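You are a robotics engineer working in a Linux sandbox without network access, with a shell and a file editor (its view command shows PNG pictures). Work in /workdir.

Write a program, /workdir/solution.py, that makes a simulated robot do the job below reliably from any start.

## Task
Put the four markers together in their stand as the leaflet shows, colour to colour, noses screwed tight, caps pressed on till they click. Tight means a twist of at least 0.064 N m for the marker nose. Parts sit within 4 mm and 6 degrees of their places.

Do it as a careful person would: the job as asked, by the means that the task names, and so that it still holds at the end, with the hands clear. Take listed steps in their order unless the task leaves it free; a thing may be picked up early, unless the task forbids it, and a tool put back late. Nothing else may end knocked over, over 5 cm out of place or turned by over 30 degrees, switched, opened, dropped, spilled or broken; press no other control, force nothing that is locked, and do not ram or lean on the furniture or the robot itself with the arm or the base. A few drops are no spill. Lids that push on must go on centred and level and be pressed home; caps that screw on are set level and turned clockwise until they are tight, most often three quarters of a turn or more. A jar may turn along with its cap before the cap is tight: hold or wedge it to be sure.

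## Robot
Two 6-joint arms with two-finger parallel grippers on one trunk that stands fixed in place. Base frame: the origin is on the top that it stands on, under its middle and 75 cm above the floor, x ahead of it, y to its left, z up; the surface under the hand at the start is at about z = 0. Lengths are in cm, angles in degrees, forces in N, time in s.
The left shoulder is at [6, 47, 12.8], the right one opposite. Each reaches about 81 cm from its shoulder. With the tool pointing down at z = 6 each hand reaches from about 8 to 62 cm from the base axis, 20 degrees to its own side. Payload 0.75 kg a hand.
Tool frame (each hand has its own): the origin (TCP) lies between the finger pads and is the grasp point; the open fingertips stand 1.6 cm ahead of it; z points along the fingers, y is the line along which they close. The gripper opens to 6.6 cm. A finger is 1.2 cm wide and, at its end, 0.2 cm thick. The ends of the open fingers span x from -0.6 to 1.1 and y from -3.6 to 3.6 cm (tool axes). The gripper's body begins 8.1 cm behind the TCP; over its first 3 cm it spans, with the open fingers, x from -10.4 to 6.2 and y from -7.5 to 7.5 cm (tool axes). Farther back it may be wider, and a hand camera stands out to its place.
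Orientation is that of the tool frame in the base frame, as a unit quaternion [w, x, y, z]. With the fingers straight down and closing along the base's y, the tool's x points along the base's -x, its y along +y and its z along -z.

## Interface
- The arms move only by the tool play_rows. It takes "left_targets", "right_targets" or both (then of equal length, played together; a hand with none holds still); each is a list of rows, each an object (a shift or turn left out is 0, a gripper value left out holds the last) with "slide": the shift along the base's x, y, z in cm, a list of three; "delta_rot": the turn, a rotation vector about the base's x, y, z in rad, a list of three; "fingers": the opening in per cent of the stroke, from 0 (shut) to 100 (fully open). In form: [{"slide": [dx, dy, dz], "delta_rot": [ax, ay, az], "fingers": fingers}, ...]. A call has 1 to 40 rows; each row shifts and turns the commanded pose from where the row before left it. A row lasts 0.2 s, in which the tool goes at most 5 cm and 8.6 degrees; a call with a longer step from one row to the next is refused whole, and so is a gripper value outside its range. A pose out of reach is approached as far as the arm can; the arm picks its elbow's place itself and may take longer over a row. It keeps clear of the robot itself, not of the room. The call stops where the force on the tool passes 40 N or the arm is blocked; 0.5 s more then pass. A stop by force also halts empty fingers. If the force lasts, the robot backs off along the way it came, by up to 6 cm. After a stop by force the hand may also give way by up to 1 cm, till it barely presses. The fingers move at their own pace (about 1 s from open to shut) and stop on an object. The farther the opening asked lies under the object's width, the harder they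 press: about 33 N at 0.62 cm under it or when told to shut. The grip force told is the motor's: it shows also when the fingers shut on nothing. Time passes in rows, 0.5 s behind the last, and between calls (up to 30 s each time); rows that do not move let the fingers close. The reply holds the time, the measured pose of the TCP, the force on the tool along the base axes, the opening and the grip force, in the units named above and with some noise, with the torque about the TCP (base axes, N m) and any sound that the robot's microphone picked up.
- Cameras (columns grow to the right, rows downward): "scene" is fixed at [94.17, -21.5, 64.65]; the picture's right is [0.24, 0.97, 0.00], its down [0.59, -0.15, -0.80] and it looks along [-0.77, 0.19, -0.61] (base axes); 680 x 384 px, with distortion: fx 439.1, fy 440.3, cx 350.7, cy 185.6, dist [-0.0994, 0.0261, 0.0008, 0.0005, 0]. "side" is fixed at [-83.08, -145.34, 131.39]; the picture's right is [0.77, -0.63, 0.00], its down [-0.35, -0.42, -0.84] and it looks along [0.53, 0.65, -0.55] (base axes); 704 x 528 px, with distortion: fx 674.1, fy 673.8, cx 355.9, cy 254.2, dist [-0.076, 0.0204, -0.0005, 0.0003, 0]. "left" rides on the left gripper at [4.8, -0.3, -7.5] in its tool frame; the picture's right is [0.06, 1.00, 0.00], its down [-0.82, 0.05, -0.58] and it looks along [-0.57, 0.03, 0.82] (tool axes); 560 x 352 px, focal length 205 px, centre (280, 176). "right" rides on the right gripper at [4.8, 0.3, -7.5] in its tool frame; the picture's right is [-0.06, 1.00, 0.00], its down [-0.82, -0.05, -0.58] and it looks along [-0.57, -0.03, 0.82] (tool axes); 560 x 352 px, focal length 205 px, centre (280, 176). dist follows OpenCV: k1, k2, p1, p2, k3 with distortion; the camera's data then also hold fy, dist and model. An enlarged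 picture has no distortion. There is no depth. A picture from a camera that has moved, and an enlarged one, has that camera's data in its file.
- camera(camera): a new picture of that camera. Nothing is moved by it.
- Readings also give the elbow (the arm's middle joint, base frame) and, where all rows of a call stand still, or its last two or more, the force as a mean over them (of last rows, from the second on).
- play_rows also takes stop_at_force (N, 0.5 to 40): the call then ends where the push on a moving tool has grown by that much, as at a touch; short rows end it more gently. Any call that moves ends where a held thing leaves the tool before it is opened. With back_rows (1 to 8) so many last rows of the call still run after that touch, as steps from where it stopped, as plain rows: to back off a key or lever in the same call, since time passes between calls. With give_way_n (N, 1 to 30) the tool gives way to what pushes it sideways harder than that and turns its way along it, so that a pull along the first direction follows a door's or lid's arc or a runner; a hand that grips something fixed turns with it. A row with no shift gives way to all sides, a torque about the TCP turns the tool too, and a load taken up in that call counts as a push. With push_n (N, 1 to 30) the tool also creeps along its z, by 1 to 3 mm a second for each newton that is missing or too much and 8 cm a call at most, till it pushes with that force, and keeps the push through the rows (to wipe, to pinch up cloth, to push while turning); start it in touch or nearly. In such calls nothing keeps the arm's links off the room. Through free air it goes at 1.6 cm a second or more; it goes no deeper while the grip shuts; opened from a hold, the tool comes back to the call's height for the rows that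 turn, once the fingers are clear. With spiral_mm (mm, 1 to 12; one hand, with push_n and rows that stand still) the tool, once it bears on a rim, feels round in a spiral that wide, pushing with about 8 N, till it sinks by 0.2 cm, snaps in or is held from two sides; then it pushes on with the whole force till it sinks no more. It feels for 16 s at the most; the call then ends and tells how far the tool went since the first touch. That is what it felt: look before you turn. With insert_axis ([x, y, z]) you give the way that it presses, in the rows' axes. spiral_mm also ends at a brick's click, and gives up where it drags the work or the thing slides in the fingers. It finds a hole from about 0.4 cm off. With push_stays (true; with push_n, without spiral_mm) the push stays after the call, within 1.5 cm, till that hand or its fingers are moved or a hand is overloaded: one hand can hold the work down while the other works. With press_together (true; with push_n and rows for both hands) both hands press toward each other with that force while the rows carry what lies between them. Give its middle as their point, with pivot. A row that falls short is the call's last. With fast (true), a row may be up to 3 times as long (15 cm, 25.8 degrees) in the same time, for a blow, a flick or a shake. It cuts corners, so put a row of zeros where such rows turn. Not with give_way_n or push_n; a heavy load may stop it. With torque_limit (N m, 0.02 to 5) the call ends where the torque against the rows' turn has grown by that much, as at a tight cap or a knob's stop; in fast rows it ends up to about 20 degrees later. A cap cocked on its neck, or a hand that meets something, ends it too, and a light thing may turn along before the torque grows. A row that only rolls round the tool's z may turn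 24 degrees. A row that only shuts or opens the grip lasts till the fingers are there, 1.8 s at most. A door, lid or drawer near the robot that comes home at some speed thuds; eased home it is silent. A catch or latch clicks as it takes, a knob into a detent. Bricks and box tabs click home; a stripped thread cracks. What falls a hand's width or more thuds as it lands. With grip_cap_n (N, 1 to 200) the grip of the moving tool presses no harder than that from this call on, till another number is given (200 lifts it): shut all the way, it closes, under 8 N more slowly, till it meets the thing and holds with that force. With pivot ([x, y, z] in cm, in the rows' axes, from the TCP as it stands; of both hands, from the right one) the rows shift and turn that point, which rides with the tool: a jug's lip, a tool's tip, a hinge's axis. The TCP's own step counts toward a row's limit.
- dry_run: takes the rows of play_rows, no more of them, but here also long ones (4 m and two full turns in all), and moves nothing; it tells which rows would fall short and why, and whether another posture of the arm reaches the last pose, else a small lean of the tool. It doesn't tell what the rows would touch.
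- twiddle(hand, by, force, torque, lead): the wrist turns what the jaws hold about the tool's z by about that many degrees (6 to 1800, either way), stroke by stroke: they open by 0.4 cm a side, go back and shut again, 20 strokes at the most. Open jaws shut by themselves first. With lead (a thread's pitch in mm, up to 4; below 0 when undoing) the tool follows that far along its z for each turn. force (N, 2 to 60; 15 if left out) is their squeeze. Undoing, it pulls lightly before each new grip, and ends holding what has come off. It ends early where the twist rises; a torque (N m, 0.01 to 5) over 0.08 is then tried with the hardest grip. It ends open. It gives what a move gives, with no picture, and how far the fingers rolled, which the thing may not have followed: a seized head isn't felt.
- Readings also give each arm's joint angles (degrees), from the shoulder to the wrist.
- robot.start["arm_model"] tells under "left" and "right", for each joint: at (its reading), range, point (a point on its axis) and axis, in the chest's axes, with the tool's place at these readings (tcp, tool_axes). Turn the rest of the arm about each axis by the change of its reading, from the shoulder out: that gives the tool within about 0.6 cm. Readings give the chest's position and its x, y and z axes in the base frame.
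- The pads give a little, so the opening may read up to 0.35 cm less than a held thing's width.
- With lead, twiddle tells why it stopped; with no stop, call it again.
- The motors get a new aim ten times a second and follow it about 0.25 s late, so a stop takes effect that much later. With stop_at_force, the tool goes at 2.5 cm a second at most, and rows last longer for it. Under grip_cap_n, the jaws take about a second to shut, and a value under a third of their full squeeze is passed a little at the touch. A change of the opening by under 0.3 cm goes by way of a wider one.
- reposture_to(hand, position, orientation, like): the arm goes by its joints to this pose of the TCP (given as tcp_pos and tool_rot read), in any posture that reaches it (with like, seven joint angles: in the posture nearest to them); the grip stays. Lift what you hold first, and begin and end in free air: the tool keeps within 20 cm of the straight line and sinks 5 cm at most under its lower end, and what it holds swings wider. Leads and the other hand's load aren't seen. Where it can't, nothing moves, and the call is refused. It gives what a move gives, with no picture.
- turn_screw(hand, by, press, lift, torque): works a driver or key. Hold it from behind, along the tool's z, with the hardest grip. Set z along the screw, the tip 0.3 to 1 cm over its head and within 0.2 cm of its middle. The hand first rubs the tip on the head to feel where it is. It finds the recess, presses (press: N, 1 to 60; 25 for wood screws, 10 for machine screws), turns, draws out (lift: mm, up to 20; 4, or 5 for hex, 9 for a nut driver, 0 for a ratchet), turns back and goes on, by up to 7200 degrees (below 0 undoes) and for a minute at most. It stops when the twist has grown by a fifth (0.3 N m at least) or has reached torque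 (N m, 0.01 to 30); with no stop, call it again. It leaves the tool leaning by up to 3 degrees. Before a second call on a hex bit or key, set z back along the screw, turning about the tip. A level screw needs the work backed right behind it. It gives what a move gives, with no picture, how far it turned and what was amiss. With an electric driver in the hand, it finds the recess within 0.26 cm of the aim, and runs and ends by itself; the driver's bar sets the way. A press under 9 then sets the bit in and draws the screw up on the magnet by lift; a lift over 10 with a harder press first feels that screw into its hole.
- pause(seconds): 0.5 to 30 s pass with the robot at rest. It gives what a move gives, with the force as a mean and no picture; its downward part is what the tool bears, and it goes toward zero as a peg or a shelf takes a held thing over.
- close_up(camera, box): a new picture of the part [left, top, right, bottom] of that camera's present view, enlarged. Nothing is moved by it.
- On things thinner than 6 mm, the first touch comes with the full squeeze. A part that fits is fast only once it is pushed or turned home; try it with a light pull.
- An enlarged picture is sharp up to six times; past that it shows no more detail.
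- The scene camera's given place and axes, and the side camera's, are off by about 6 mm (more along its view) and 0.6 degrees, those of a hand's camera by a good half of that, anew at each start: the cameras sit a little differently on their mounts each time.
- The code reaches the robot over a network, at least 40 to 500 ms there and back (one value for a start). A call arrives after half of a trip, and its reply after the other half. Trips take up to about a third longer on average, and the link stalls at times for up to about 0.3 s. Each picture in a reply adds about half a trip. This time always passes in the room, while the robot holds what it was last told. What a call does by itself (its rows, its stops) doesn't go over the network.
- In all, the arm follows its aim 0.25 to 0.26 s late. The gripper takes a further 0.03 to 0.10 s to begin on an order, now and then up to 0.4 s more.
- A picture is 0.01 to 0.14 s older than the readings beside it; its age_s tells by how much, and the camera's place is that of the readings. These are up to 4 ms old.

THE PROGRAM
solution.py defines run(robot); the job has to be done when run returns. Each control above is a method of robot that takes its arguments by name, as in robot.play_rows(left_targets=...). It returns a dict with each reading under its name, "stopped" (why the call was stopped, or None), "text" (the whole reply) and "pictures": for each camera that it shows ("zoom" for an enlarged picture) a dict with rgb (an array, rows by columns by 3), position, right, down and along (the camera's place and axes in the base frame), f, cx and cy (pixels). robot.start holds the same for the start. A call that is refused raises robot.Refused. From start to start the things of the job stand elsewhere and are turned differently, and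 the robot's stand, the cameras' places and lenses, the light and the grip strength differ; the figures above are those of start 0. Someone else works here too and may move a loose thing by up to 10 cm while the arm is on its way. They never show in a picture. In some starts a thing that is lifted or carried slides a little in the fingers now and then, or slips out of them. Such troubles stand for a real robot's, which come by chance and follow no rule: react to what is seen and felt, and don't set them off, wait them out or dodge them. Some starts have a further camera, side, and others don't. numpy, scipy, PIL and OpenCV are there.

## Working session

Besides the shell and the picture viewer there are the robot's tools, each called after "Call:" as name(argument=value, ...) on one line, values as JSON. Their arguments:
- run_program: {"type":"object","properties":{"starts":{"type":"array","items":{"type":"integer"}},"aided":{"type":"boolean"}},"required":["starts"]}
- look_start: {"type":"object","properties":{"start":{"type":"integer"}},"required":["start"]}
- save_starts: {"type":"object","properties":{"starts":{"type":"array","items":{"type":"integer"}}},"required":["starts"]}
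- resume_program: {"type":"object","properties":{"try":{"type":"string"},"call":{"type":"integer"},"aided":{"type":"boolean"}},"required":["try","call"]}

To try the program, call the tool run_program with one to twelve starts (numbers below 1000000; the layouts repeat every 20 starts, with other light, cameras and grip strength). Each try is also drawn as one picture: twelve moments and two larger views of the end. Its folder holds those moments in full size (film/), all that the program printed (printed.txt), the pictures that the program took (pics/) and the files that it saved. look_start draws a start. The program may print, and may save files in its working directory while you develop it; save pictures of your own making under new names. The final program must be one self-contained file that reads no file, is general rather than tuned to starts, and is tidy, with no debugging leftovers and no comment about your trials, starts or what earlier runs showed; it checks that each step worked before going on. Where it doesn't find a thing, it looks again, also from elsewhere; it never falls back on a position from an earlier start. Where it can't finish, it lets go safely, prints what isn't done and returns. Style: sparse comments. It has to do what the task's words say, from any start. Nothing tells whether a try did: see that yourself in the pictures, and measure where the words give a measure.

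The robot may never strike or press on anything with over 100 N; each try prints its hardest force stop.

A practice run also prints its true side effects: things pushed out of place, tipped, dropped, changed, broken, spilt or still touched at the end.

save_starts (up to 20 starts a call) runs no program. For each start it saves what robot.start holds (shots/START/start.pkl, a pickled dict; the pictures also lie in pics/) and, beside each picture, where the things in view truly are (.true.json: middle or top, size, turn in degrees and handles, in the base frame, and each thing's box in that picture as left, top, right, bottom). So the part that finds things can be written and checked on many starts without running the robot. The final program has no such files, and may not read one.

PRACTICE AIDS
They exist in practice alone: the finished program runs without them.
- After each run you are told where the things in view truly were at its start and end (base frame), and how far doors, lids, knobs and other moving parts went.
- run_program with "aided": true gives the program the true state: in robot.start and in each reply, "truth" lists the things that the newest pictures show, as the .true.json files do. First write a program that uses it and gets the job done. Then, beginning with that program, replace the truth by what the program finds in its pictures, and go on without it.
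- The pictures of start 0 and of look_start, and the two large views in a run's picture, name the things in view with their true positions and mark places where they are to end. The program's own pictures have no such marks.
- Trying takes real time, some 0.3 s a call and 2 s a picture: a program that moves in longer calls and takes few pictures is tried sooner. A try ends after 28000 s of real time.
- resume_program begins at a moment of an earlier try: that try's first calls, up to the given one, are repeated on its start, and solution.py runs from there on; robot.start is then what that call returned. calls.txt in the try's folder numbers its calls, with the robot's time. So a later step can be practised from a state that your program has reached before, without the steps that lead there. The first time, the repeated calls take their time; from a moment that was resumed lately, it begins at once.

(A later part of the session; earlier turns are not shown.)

```bash
cd /workdir; du -sh runs/*_start1?? | head -3; df -h . | tail -1
```

```text
17M	runs/017_start100
17M	runs/017_start101
17M	runs/017_start103
/dev/vda        252G  2.3G   79G   3% /
```

```bash
cd /workdir && ls && cat build.sh && wc -l src/* exp/* tmp/*.py && cat src/a_geom.py src/b_things.py
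```

```text
__pycache__
build.sh
exp
pics
runs
shots
solution.py
src
src_old
start0
tmp
#!/bin/bash
cd /workdir; cat src/[a-y]_*.py ${1:-src/z_main.py} > solution.py; python3 -m py_compile solution.py
  100 src/a_geom.py
  179 src/b_things.py
  294 src/c_arm.py
   84 src/d_view.py
  171 src/e_fit.py
  104 src/h_room.py
   46 exp/common.py
   44 exp/e1.py
   73 exp/e2.py
   34 exp/e3.py
   21 exp/e4.py
   19 exp/e5.py
   37 exp/e6.py
   73 exp/e7.py
   70 exp/lib2.py
   20 exp/log.py
   26 exp/s1.py
   32 tmp/ba.py
   21 tmp/dev.py
   30 tmp/em.py
   18 tmp/fake.py
   15 tmp/fr.py
   40 tmp/kin.py
   46 tmp/main.py
   16 tmp/mont.py
   85 tmp/pnp.py
    6 tmp/show.py
   11 tmp/t1.py
    4 tmp/t10.py
    7 tmp/t11.py
   14 tmp/t12.py
    8 tmp/t13.py
   17 tmp/t14.py
   21 tmp/t2.py
   13 tmp/t3.py
   10 tmp/t4.py
   10 tmp/t5.py
   21 tmp/t6.py
   15 tmp/t7.py
   11 tmp/t8.py
   17 tmp/t9.py
   11 tmp/truths.py
 1894 total
"""Assembles four markers in their stand: barrels, cartridges, noses, caps."""
import copy
import itertools

import cv2
import numpy as np

DEG = np.pi / 180
UP = np.array([0.0, 0.0, 1.0])
SIDES = ("left", "right")
COLOURS = ("red", "green", "blue", "black")
KINDS = ("barrel", "cartridge", "nose", "cap")


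class Trouble(Exception):
    """A step did not work out."""


class Slipped(Trouble):
    def __init__(self, arm):
        super().__init__("the %s slipped out of the fingers" % arm.load)
        self.part, arm.load = arm.held(), None


# ---------------------------------------------------------------- geometry

def norm(v):
    return float(np.sqrt(np.vdot(v, v)))


def unit(v):
    v = np.asarray(v, float)
    return v / np.maximum(np.linalg.norm(v, axis=-1, keepdims=True), 1e-12)


def rot(v):
    return cv2.Rodrigues(np.asarray(v, float))[0]


def rotvec(R):
    v = np.array([R[2, 1] - R[1, 2], R[0, 2] - R[2, 0], R[1, 0] - R[0, 1]]) / 2
    s, c = norm(v), (np.trace(R) - 1) / 2
    if s < 1e-6:
        return v if c > 0 else cv2.Rodrigues(R)[0].ravel()
    return v * np.arctan2(s, c) / s


def rot_y(a):
    c, s = np.cos(a), np.sin(a)
    return np.array([[c, 0, s], [0, 1, 0], [-s, 0, c]])


def rot_z(a):
    c, s = np.cos(a), np.sin(a)
    return np.array([[c, -s, 0], [s, c, 0], [0, 0, 1]])


def wrap(a):
    return (a + np.pi) % (2 * np.pi) - np.pi


def heading(v):
    return float(np.arctan2(v[1], v[0]))


def level(a):
    return np.array([np.cos(a), np.sin(a), 0.0])


def circle(n):
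    a = np.arange(n) * 2 * np.pi / n
    return np.c_[np.cos(a), np.sin(a), 0 * a]


def angle(a, b):
    return float(np.arctan2(norm(np.cross(a, b)), np.dot(a, b)))


def turn_to(a, b):
    """The shortest rotation that takes direction a to direction b."""
    return rot(unit(np.cross(a, b)) * angle(a, b))


def across(axis):
    u = unit(np.cross(axis, [0, 1, 0] if abs(axis[1]) < 0.8 else [1, 0, 0]))
    return u, np.cross(axis, u)


def attitude(yaw, lean=0.0):
    """Tool pointing down, with its fingers swung by lean toward the heading yaw."""
    return rot_z(yaw) @ rot_y(np.pi - lean)


def orthonormal(M):
    u, _, v = np.linalg.svd(M)
    return u @ v


def camera_axes(picture):
    return orthonormal(np.array([picture["right"], picture["down"], picture["along"]], float).T)


# ---------------------------------------------------------------- things

class Box:
    def __init__(self, middle, R, half):
        self.middle, self.R, self.half = np.array(middle, float), R, np.array(half, float)

    def distance(self, P):
        d = np.abs((P - self.middle) @ self.R) - self.half
        return np.linalg.norm(np.maximum(d, 0), axis=-1) + np.minimum(d.max(-1), 0)

    def blocks(self, eye, P, grow=-0.05):
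        """Whether the thing, grown by grow, lies between the eye and each point."""
        a, d = (P - self.middle) @ self.R, (eye - P) @ self.R + 1e-9
        t0, t1 = (-self.half - grow - a) / d, (self.half + grow - a) / d
        return np.maximum(np.minimum(t0, t1).max(1), 0) < np.minimum(np.maximum(t0, t1).min(1), 1)


class Balls:
    def __init__(self, balls):
        self.at, self.r = balls[:, :3], balls[:, 3]

    def distance(self, P):
        square = (P * P).sum(-1)[..., None] - 2 * P @ self.at.T + (self.at ** 2).sum(1)
        return (np.sqrt(np.maximum(square, 0)) - self.r).min(-1)

    def blocks(self, eye, P, grow=0.15):
        to = self.at - eye
        along = unit(P - eye) @ to.T
        near = (to * to).sum(1) - along ** 2 < (self.r + grow) ** 2
        return (near & (along > 0) & (along < np.linalg.norm(P - eye, axis=1)[:, None] + 0.5 * self.r)).any(1)


class Solid:
    """A solid of revolution with its foot at o and its axis along the third column of R."""

    def __init__(self, profile, foot, axis=UP):
        self.h, self.r = np.array(profile, float).T
        self.length, self.radius = self.h[-1], self.r.max()
        self.put(foot, axis)

    def put(self, foot, axis=UP):
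        u, v = across(unit(axis))
        self.o, self.R = np.array(foot, float), np.c_[u, v, unit(axis)]
        return self

    def moved(self, foot, axis=UP):
        return copy.copy(self).put(foot, axis)

    @property
    def axis(self):
        return self.R[:, 2]

    @property
    def middle(self):
        return self.at(self.length / 2)

    def at(self, h):
        return self.o + np.multiply.outer(h, self.axis)

    def distance(self, P):
        a = (P - self.o) @ self.R
        out = np.hypot(a[..., 0], a[..., 1]) - np.interp(a[..., 2], self.h, self.r)
        past = np.abs(a[..., 2] - self.length / 2) - self.length / 2
        return np.hypot(np.maximum(out, 0), np.maximum(past, 0)) + np.minimum(np.maximum(out, past), 0)

    def blocks(self, eye, P, grow=0.06):
        a, d = (P - self.o) @ self.R, unit(eye - P) @ self.R
        flat = np.maximum((d[:, :2] ** 2).sum(1), 1e-6)
        nearest = -(a[:, :2] * d[:, :2]).sum(1) / flat
        half = np.sqrt(np.maximum((self.radius + grow) ** 2 - ((a[:, :2] + nearest[:, None] * d[:, :2]) ** 2).sum(1), 0) / flat)
        rate = np.where(np.abs(d[:, 2]) < 1e-4, 1e-4, d[:, 2])
        ends = np.sort([(-grow - a[:, 2]) / rate, (self.length + grow - a[:, 2]) / rate], 0)
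        t0 = np.maximum(np.maximum(nearest - half, ends[0]), 0)
        t1 = np.minimum(np.minimum(nearest + half, ends[1]), np.linalg.norm(eye - P, axis=1))
        hit = t1 > t0
        t = t0[hit, None] + (t1 - t0)[hit, None] * np.linspace(0.03, 0.97, 9)
        X = a[hit, None] + t[..., None] * d[hit, None]
        hit[hit] = (np.hypot(X[..., 0], X[..., 1]) < np.interp(X[..., 2], self.h, self.r) + grow).any(1)
        return hit


# For each kind: the profile as (height, radius) from the foot up, the circles that show as edges, the white stretches,
# the height of its foot over the stand's top when fitted, the heights to grip it at, and its tilt and
# the height of its foot's middle when it lies.
SHAPES = {
    "barrel": dict(profile=[(0, 1.06), (0.08, 1.135), (8.48, 1.135), (8.5, 0.98), (9.5, 0.98)],
                   circles=[(0.04, 1.1), (1.1, 1.135), (3.87, 1.135), (7.85, 1.135), (9.5, 0.96), (9.5, 0.79)],
                   white=[(1.1, 3.87), (7.85, 9.5)], seat=-2.95, grips=(6.3, 7.8), lying=(90, 1.135)),
    "cartridge": dict(profile=[(0, 0.61), (0.04, 0.65), (10.3, 0.65), (10.6, 0.42)],
                      circles=[(0.02, 0.64), (9.38, 0.65), (10.6, 0.42)],
                      white=[(9.38, 10.6)], seat=-2.6, grips=(9.1, 8.2), lying=(90, 0.65)),
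    "nose": dict(profile=[(0, 1.28), (2.45, 1.28), (2.65, 1.1), (2.66, 0.85), (3.7, 0.85), (5.1, 0.45), (5.12, 0.3),
                          (5.5, 0.28), (6.0, 0.12)],
                 circles=[(0, 1.28), (2.5, 1.25)], white=[], seat=5.7, grips=(1.7,), lying=(108, 2.0)),
    "cap": dict(profile=[(0, 1.18), (3.85, 1.18), (4.0, 1.03)],
                circles=[(0, 1.18), (3.92, 1.12)], white=[], seat=8.45, grips=(2.4,), lying=(90, 1.18)),
}


class Part(Solid):
    def __init__(self, kind, colour, foot=(0, 0, 0), axis=UP):
        self.kind, self.colour, self.shape = kind, colour, SHAPES[kind]
        super().__init__(self.shape["profile"], foot, axis)

    def __str__(self):
        return "%s %s" % (self.colour, self.kind)

    @property
    def upright(self):
        return self.axis[2] > 0.9

    def standing(self, xy, floor=0.0):
        return self.moved([xy[0], xy[1], floor])

    def lying(self, xy, yaw, floor=0.0):
        """The part on its side, with its middle over xy and its top toward yaw."""
        tilt, height = self.shape["lying"]
        axis = level(yaw) * np.sin(tilt * DEG) + UP * np.cos(tilt * DEG)
        return self.moved([*(xy[:2] - axis[:2] * self.length / 2), floor + height], axis)

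    def outline(self, eye, gap=0.16):
        """Edge points seen from the eye, their tangents, outward directions and the expected step in brightness outward."""
        seen = (eye - self.o) @ self.R
        far, toward = norm(seen[:2]), heading(seen)
        P, T, N = [], [], []
        for h0, r0, h1, r1 in zip(self.h, self.r, self.h[1:], self.r[1:]):
            slope = (r1 - r0) / (h1 - h0)
            c = (r0 + slope * (seen[2] - h0)) / max(far, 1e-6)
            if h1 - h0 < 0.25 or abs(c) >= 0.98:
                continue
            t = np.linspace(0, 1, int((h1 - h0) / gap) + 3)[1:-1, None]
            for a in toward + np.arccos(c) * np.array([-1, 1]):
                P.append((r0 + t * (r1 - r0)) * level(a) + (h0 + t * (h1 - h0)) * UP)
                T.append(np.tile(unit(slope * level(a) + UP), (len(t), 1)))
                N.append(np.tile(level(a), (len(t), 1)))
        for h, r in self.shape["circles"]:
            out = circle(int(2 * np.pi * r / gap))
            P.append(r * out + h * UP)
            T.append(np.cross(UP, out))
            N.append(out)
        P, T, N = self.o + np.vstack(P) @ self.R.T, np.vstack(T) @ self.R.T, np.vstack(N) @ self.R.T
        keep = ~self.blocks(eye, P, -0.03)
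        return P[keep], T[keep], N[keep], np.zeros(keep.sum())


class Stand(Box):
    TOP, PITCH, ASIDE, RING = 3.7, 6.6, 0.6, 2.17

    def __init__(self, xy, yaw):
        self.o, self.R = np.array([xy[0], xy[1], self.TOP]), rot_z(yaw)
        self.half = np.array([13.5, 4.0, self.TOP / 2])

    @property
    def middle(self):
        return self.o - UP * self.TOP / 2

    def socket(self, i):
        return self.o + self.R @ [(i - 1.5) * self.PITCH, self.ASIDE, 0]

    def rings(self, r, n):
        return np.array([self.socket(i) + r * circle(n) for i in range(4)])

    def outline(self, eye):
        P, N, step = list(self.rings(self.RING, 40)), [circle(40)] * 4, [np.ones(160)]
        for k, n in ((0, 16), (1, 50)):
            for s in (-1, 1):
                along = np.linspace(-0.95, 0.95, n)[:, None] * self.half[1 - k] * self.R[:, 1 - k]
                P.append(self.o + s * self.half[k] * self.R[:, k] + along)
                N.append(np.tile(s * self.R[:, k], (n, 1)))
                step.append(np.zeros(n))
        P, N = np.vstack(P), np.vstack(N)
        return P, np.cross(UP, N), N, np.concatenate(step)


# The lamp post and the arms' feet.
FIXTURES = [Solid([(0, 6), (5, 6), (11, 4)], (0, 0, 0)), Solid([(0, 2.6), (80, 2.6)], (0, 0, 7), (-0.45, 0, 1))]
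FIXTURES += [Solid([(0, 11.5), (2, 11.5), (2.1, 7.5), (14, 7.5)], (6, y, 0)) for y in (-47, 47)]
```

```bash
cd /workdir && cat src/c_arm.py src/d_view.py
```

```text
# ---------------------------------------------------------------- arms

class Chain:
    """Kinematics of one arm: turret, shoulder, elbow and a spherical wrist."""
    JOINTS = [0, 1, 3, 4, 5, 6]

    def __init__(self, start, side):
        model = start["arm_model"][side]
        point = np.array(model["point"])
        self.sign = model["axis"][0][2]
        self.base = point[1] + np.round(start["chest position"], 1)
        upper = point[3] - point[1]
        self.upper = norm(upper)
        self.crank = np.arctan2(upper[:2] @ level(self.sign * model["at"][0] * DEG)[:2], upper[2]) - model["at"][1] * DEG
        self.fore = round(norm(point[5] - point[3]), 1)
        self.hand = round(norm(np.array(model["tcp"]) - point[5]), 1)
        self.limits = np.array(model["range"])[self.JOINTS] * DEG

    def links(self, q):
        """Elbow, wrist and TCP, with the axes of forearm and tool."""
        s = self.sign
        turret = rot_z(s * q[0])
        elbow = self.base + turret @ rot_y(q[1] + self.crank)[:, 2] * self.upper
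        fore = turret @ rot_y(q[1] + q[2]) @ rot_z(s * q[3])
        wrist = elbow + fore[:, 2] * self.fore
        R = fore @ rot_y(q[4]) @ rot_z(s * q[5])
        return elbow, wrist, wrist + R[:, 2] * self.hand, fore, R

    def forward(self, q):
        _, _, p, _, R = self.links(q)
        return p, R

    def jacobian(self, q):
        elbow, wrist, p, fore, R = self.links(q)
        s = self.sign
        hinge = rot_z(s * q[0])[:, 1]
        axes = np.array([s * UP, hinge, hinge, s * fore[:, 2], fore[:, 1], s * R[:, 2]])
        at = np.array([self.base, self.base, elbow, wrist, wrist, wrist])
        return np.vstack([np.cross(axes, p - at).T, axes.T])

    def inverse(self, p, R):
        s = self.sign
        w = p - R[:, 2] * self.hand - self.base
        r, d = norm(w[:2]), norm(w)
        bend = (d * d - self.upper ** 2 - self.fore ** 2) / (2 * self.upper * self.fore)
        if abs(bend) >= 1:
            return None
        bend = np.arccos(bend)
        slope = np.arctan2(r, w[2]) - np.arctan2(self.fore * np.sin(bend), self.upper + self.fore * np.cos(bend))
        q1, q2, q3 = s * heading(w), slope - self.crank, bend + self.crank
        M = (rot_z(s * q1) @ rot_y(q2 + q3)).T @ R
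        a, b = heading(M[:, 2]), np.arctan2(norm(M[:2, 2]), M[2, 2])
        return np.array([q1, q2, q3, s * a, b, s * heading((rot_z(a) @ rot_y(b)).T @ M[:, 0])])

    def loads(self, q):
        """Lever of the hand's weight about each joint, in half metres."""
        elbow, wrist, _, fore, R = self.links(q)
        hand = 8 * R[:, 2]
        out = level(self.sign * q[0])
        moment = np.array([-hand[1], hand[0], 0])
        return np.array([0, (wrist + hand - self.base) @ out, (wrist + hand - elbow) @ out,
                         self.sign * moment @ fore[:, 2], moment @ fore[:, 1], 0]) / 50


# The hand as balls (x, y, z, radius) in the tool frame; a finger's y counts from its pad.
FINGER = np.array([(0.2, 0.15, 1.4, 0.3), (0.7, 0.15, 1.4, 0.3), (-0.05, 0.4, 0.6, 0.45), (0.7, 0.4, 0.6, 0.45),
                   (-0.3, 0.7, -0.5, 0.65), (0.7, 0.7, -0.5, 0.65), (-0.75, 1.2, -1.9, 0.9), (0.75, 1.2, -1.9, 0.9),
                   (-1.3, 1.6, -3.5, 1.15), (0.85, 1.6, -3.5, 1.15), (-1.9, 1.7, -5, 1.25), (1.5, 1.7, -5, 1.25),
                   (-1.2, 1.7, -6.7, 1.4), (0.6, 1.7, -6.7, 1.4)])
HAND = np.array([(x, y, -9, 2.1) for x in (-1.5, 0.5) for y in np.linspace(-6, 6, 6)]
                + [(3.3, 0, -8.6, 1), (5, 0, -8.4, 1.4), (-9.4, -1, -11.7, 3), (-9.4, 1, -11.7, 3), (-6, 0, -12.3, 1.8),
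                   (-0.8, 0, -12, 3.6), (-0.8, 0, -16, 4.3), (0, 0, -20, 5)])
PINCH = np.array([0.3, 0.0, 1.1])


class Arm:
    """One arm. Poses are true ones: readings corrected by the calibration."""

    def __init__(self, robot, side):
        self.robot, self.side = robot, side
        self.chain = Chain(robot.start, side)
        self.cal = np.zeros(18)                 # joint offsets, camera mount, sag
        self.read(robot.start)
        self.cmd = self.q.copy()                # joint command, as far as it is known
        self.way = np.zeros(6)                  # the side on which each joint's friction was last taken up
        self.stopped = None
        self.load = None                        # the held part, in the tool frame
        picture = robot.start["pictures"][side]
        R = orthonormal(np.array(robot.start["arm_model"][side]["tool_axes"]).T)
        self.eye, self.eye_axes = np.array([4.8, 0.29 * self.chain.sign, -7.48]), R.T @ camera_axes(picture)
        self.eye_shift = np.array(picture["position"]) - robot.start[side + "_tcp_pos"] - R @ self.eye

    def read(self, reply):
        self.reply = reply
        q = np.array(reply[self.side + "_joint angles"])[Chain.JOINTS] * DEG
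        J = self.chain.jacobian(q)[:3]
        miss = np.array(reply[self.side + "_tcp_pos"]) - self.chain.forward(q)[0]
        self.q = q + J.T @ np.linalg.solve(J @ J.T + 400 * np.eye(3), miss)
        self.width = reply[self.side + "_width"]

    def error(self, q, cal=None):
        cal = self.cal if cal is None else cal
        return cal[:6] + cal[12:] * self.chain.loads(q)

    def pose(self, q=None, cal=None):
        q = self.q if q is None else q
        return self.chain.forward(q + self.error(q, cal))

    def camera_pose(self, q, cal=None):
        cal = self.cal if cal is None else cal
        p, R = self.pose(q, cal)
        return p + R @ (self.eye + cal[6:9]), R @ rot(cal[9:12]) @ self.eye_axes

    def held(self):
        p, R = self.pose()
        return self.load.moved(p + R @ self.load.o, R @ self.load.axis)

    def hold(self, part, pose=None):
        p, R = pose or self.pose()
        self.load = part.moved((part.o - p) @ R, part.axis @ R)

    def balls(self, q, opening, load=None):
        elbow, wrist, p, _, R = self.chain.links(q + self.error(q))
        finger = FINGER + [0, opening / 2, 0, 0]
        balls = [finger, finger * [1, -1, 1, 1], HAND]
        if load is not None:
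            balls.append(np.c_[load.at(np.linspace(0.8, load.length - 0.8, 6)), np.full(6, load.radius)])
        balls = np.vstack(balls)
        balls[:, :3] = p + balls[:, :3] @ R.T
        t = np.linspace(0.15, 1, 7)[:, None]
        limbs = np.vstack([wrist + t * (elbow - wrist), elbow + 0.5 * t * (self.chain.base - elbow)])
        return np.vstack([balls, np.c_[limbs, np.full(14, 4.5)]])

    def body(self, q=None):
        return Balls(self.balls(self.q if q is None else q, self.width))

    def solve(self, p, R, margin=3.0):
        """Joint readings at which the tool truly has this pose, clear of limits and singularities, or None."""
        q = self.chain.inverse(np.asarray(p, float), R)
        if q is None:
            return None
        q = q - self.error(q)
        low, high = self.chain.limits.T + np.array([[1], [-1]]) * margin * DEG
        if np.any(q < low) or np.any(q > high) or q[2] < self.chain.crank + 4 * margin * DEG or q[4] < 5 * margin * DEG:
            return None
        return q

    def radial(self, p):
        return heading(np.asarray(p)[:2] - self.chain.base[:2])

    def reach(self, p):
        return norm(np.asarray(p)[:2] - self.chain.base[:2])

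    def band(self, q):
        """Half the width of each joint's dead band."""
        return np.array([0.14, 0.25 + 0.6 * abs(self.chain.loads(q)[1]), 0.5, 0.15, 0.2, 0.1]) * DEG

    def lead(self, q, way):
        """How far the command has to stand ahead of the joints."""
        return way * self.band(q) - np.array([0, 0.6 * self.chain.loads(q)[1], 0, 0, 0, 0]) * DEG

    def rows(self, path, pace):
        """Rows through the joint readings in path; also the command and friction state they leave."""
        rows, cmd, way, last = [], self.cmd, self.way, self.q
        for q in path:
            way = np.where(np.abs(q - last) > 0.01 * DEG, np.sign(q - last), way)
            goal = q + self.lead(q, way)
            a, b = self.chain.forward(last), self.chain.forward(q)
            n = int(max(norm(b[0] - a[0]) / pace, np.abs(q - last).max() / (11 * DEG)) + 0.999) or 1
            while True:
                aims = [cmd] + [goal + (last - q) * (1 - k / n) for k in range(1, n + 1)]
                poses = [self.chain.forward(c) for c in aims]
                steps = [(b[0] - a[0], rotvec(b[1] @ a[1].T)) for a, b in zip(poses, poses[1:])]
                if all(norm(s) < 4.9 and norm(w) < 8.4 * DEG for s, w in steps[1:]):
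                    break
                n += 1
            for s, w in steps:
                m = int(max(norm(s) / 4.9, norm(w) / (8.4 * DEG))) + 1
                rows += [{"slide": (s / m).tolist(), "delta_rot": (w / m).tolist()} for _ in range(m)]
            cmd, last = goal, q
        return rows, cmd, way

    def play(self, rows, **options):
        """Plays rows; False if they were cut short."""
        for i in range(0, len(rows), 40):
            reply = self.robot.play_rows(**{self.side + "_targets": rows[i:i + 40]}, **options)
            self.read(reply)
            self.stopped = reply["stopped"] or ("out of reach" if "out of reach" in reply["text"] else None)
            if self.load is not None and self.width < self.load.radius:
                self.resync()
                raise Slipped(self)
            if self.stopped:
                self.resync()
                return False
        return True

    def resync(self):
        self.way = np.zeros(6)
        self.cmd = self.q + self.lead(self.q, self.way)

    def follow(self, path, pace=4.0, free=True, rest=0, fingers=None, **options):
        """Moves through joint readings. In free air the miss at the end corrects the command's estimate."""
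        before = self.q
        rows, cmd, way = self.rows(path, pace)
        if fingers is not None:
            rows[0]["fingers"] = 100 * fingers / 6.6
        if not self.play(rows + [{} for _ in range(rest)], **options):
            return False
        self.cmd, self.way = cmd, way
        if free:
            swept = np.abs(np.diff([before] + list(path), axis=0)).sum(0) > 0.5 * DEG
            slack = self.cmd - self.q - self.lead(self.q, 0)
            band = self.band(self.q)
            self.cmd = self.q + self.lead(self.q, 0) + np.where(swept, way * band, np.clip(slack, -band, band))
        return True

    def line(self, p, R=None, start=None, step=2.0):
        """Joint readings along a straight line to the pose, or None."""
        q = self.q if start is None else start
        p0, R0 = self.pose(q)
        w = np.zeros(3) if R is None else rotvec(R @ R0.T)
        n = int(max(norm(p - p0) / step, norm(w) / (7 * DEG))) + 1
        path = []
        for k in range(1, n + 1):
            nxt = self.solve(p0 + (p - p0) * k / n, rot(w * k / n) @ R0, margin=1.0)
            if nxt is None or np.abs(nxt - q).max() > 40 * DEG:
                return None
            q = nxt
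            path.append(q)
        return path

    def slide(self, p, R=None, pace=2.0, **options):
        path = self.line(np.asarray(p, float), R, step=pace)
        if path is None:
            raise Trouble("the %s arm cannot reach that pose" % self.side)
        return self.follow(path, pace, **options)

    def settle(self, p, R, tolerance, tip=PINCH, onward=-UP, tries=3):
        """Comes to the pose with the friction taken up for a stroke along onward."""
        goal = self.solve(p, R, margin=1.0)
        if goal is None or np.abs(goal - self.q).max() > 90 * DEG:
            raise Trouble("the %s arm cannot reach that pose" % self.side)
        rate = np.linalg.lstsq(self.chain.jacobian(goal + self.error(goal)), np.r_[onward, 0, 0, 0], rcond=1e-3)[0]
        rate = np.clip(rate, -3 * DEG, 3 * DEG)
        run_up = np.where(rate < -0.02 * DEG, -1, 1) * np.maximum(0.8 * np.abs(rate), 0.6 * DEG)
        for _ in range(tries):
            if not self.follow([goal - run_up, goal - run_up, goal - 0.4 * run_up, goal], pace=2.0, rest=1):
                raise Trouble("the %s arm was stopped: %s" % (self.side, self.stopped))
            at, axes = self.pose()
            miss = at + axes @ tip - p - R @ tip
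            if norm(np.cross(miss, onward)) < tolerance and abs(miss @ onward) < 3 * tolerance:
                break

    def nudge(self, miss, drops, **options):
        """Fine move without turning: one row for each drop, and sideways by miss.

        The turret is left in the middle of its dead band unless it has to move."""
        before = self.q
        true = before + self.error(before)
        wrist = self.chain.links(true)[1]
        out = level(self.radial(wrist))
        side = np.cross(UP, out) * self.chain.sign
        aside = miss @ side if abs(miss @ side) > 0.035 else 0.0
        way = np.sign(aside)
        slack = self.band(before)[0] * self.reach(wrist)
        shifts = np.outer(drops, -UP)
        shifts[0] += (aside + (0.8 * way - self.way[0]) * slack) * side + (miss @ out) * out
        as_read = self.chain.jacobian(before)[:3] @ np.linalg.pinv(self.chain.jacobian(true))[:, :3]
        shifts = np.diff(np.round(np.cumsum(shifts @ as_read.T, 0), 2), axis=0, prepend=0)
        if not self.play([{"slide": s.tolist()} for s in shifts], **options):
            return False
        moved = self.q - before
        p, R = self.chain.forward(self.cmd)
        cmd = self.chain.inverse(p + shifts.sum(0), R)
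        self.cmd = self.cmd + moved if cmd is None else cmd
        way = 0.8 * way + (aside - moved[0] * self.reach(wrist)) / slack
        self.way = np.where(np.abs(moved) > 0.15 * DEG, np.sign(moved), self.way)
        self.way[0] = np.sign(moved[0]) if abs(moved[0]) > 0.04 * DEG else np.clip(way, -1, 1)
        return True

    def roll(self, by, step, **options):
        """Turns the last joint alone, by step degrees a row."""
        n = int(abs(by) / (step * DEG)) + 1
        axis = self.chain.forward(self.cmd)[1][:, 2]
        done = self.play([{"delta_rot": (axis * by / n).tolist()} for _ in range(n)], **options)
        if done:
            self.cmd[5] += by * self.chain.sign
        return done

    def grip(self, opening):
        self.play([{"fingers": float(np.clip(100 * opening / 6.6, 0, 100))}])
        return self.width


# ---------------------------------------------------------------- pictures

class View:
    """A picture with its camera's pose and lens, and the robot's bodies as they stood in it."""

    def __init__(self, picture, arms, camera):
        self.camera, self.arm = camera, arms.get(camera)
        self.img = cv2.GaussianBlur(picture["rgb"].astype(np.float32), (0, 0), 0.6)
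        self.size = np.array(self.img.shape[1::-1])
        self.f = np.array([picture["f"], picture.get("fy", picture["f"])], float)
        self.centre = np.array([picture["cx"], picture["cy"]]) - 0.5
        self.dist = np.array(picture["dist"], float) if picture.get("dist") is not None else None
        self.C, self.R = np.array(picture["position"], float), camera_axes(picture)
        self.others = [(arm, arm.q, arm.width) for arm in arms.values() if arm is not self.arm]
        arm = self.arm
        if arm:
            self.q, self.width = arm.q.copy(), arm.width
            R, weight = self.R @ arm.eye_axes.T, np.array([1, 1, 1, 60, 60, 60.0])
            for _ in range(2):
                p0, R0 = arm.chain.forward(self.q)
                J = arm.chain.jacobian(self.q) * weight[:, None]
                miss = np.r_[self.C - arm.eye_shift - R @ arm.eye - p0, rotvec(R @ R0.T)] * weight
                self.q += np.linalg.solve(J.T @ J + np.eye(6), J.T @ miss)
        self.update()

    def update(self):
        self.screens = [Balls(arm.balls(q, width)) for arm, q, width in self.others]
        if self.arm:
            self.C, self.R = self.arm.camera_pose(self.q)
            p, R = self.arm.pose(self.q)
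            self.grasp = (p - self.C) @ self.R, self.R.T @ R

    @property
    def tool(self):
        return self.C + self.R @ self.grasp[0], self.R @ self.grasp[1]

    def project(self, X):
        Y = (np.asarray(X) - self.C) @ self.R
        u = Y[..., :2] / np.maximum(Y[..., 2:], 1e-3)
        if self.dist is not None:
            k1, k2, p1, p2, k3 = self.dist
            x, y = u[..., 0], u[..., 1]
            r = np.minimum(x * x + y * y, 1.5)
            g = 1 + r * (k1 + r * (k2 + r * k3))
            u = np.stack([x * g + 2 * p1 * x * y + p2 * (r + 2 * x * x), y * g + p1 * (r + 2 * y * y) + 2 * p2 * x * y], -1)
        return u * self.f + self.centre

    def rays(self, uv):
        u = (np.asarray(uv, float) - self.centre) / self.f
        if self.dist is not None:
            u = cv2.undistortPoints(u.reshape(-1, 1, 2), np.eye(3), self.dist).reshape(u.shape)
        return unit(np.concatenate([u, np.ones_like(u[..., :1])], -1) @ self.R.T)

    def inside(self, uv, margin=2):
        return np.all((uv >= margin) & (uv <= self.size - 1 - margin), -1)

    def sample(self, uv, img=None):
        img = self.img if img is None else img
        flat = np.asarray(uv, np.float32).reshape(-1, 2)
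        pad = np.zeros((-len(flat) % 1024 + 1024, 2), np.float32)
        out = cv2.remap(img, np.vstack([flat, pad]).reshape(-1, 1024, 2), None, cv2.INTER_LINEAR, borderMode=cv2.BORDER_REPLICATE)
        return out.reshape((-1,) + img.shape[2:])[:len(flat)].reshape(uv.shape[:-1] + img.shape[2:])

    def behind_fingers(self, P):
        p, R = self.tool
        eye, d = (self.C - p) @ R, unit(P - self.C) @ R
        hit = np.zeros(len(P), bool)
        for x in (-2.5, -1.5, -0.6, 0.0, 0.5, 1.0, 1.5, 2.1, 2.8):
            t = (x - eye[0]) / np.minimum(d[:, 0], -1e-3)
            inner, back = np.abs(eye[1] + t * d[:, 1]) - self.width / 2, 1.8 - eye[2] - t * d[:, 2]
            hit |= ((back > 0) & (x > -0.1 - 0.48 * back) & (x < 1.05 + 0.3 * back)
                    & (inner > -0.15) & (inner < 0.5 + 0.6 * back))
        return hit

    def sees(self, P, things=()):
        """Which points lie in the picture and behind neither the robot nor the things."""
        seen = self.inside(self.project(P), 3)
        if self.arm:
            seen[seen] = ~self.behind_fingers(P[seen])
        for thing in self.screens + list(things):
            seen[seen] = ~thing.blocks(self.C, P[seen])
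        return seen
```

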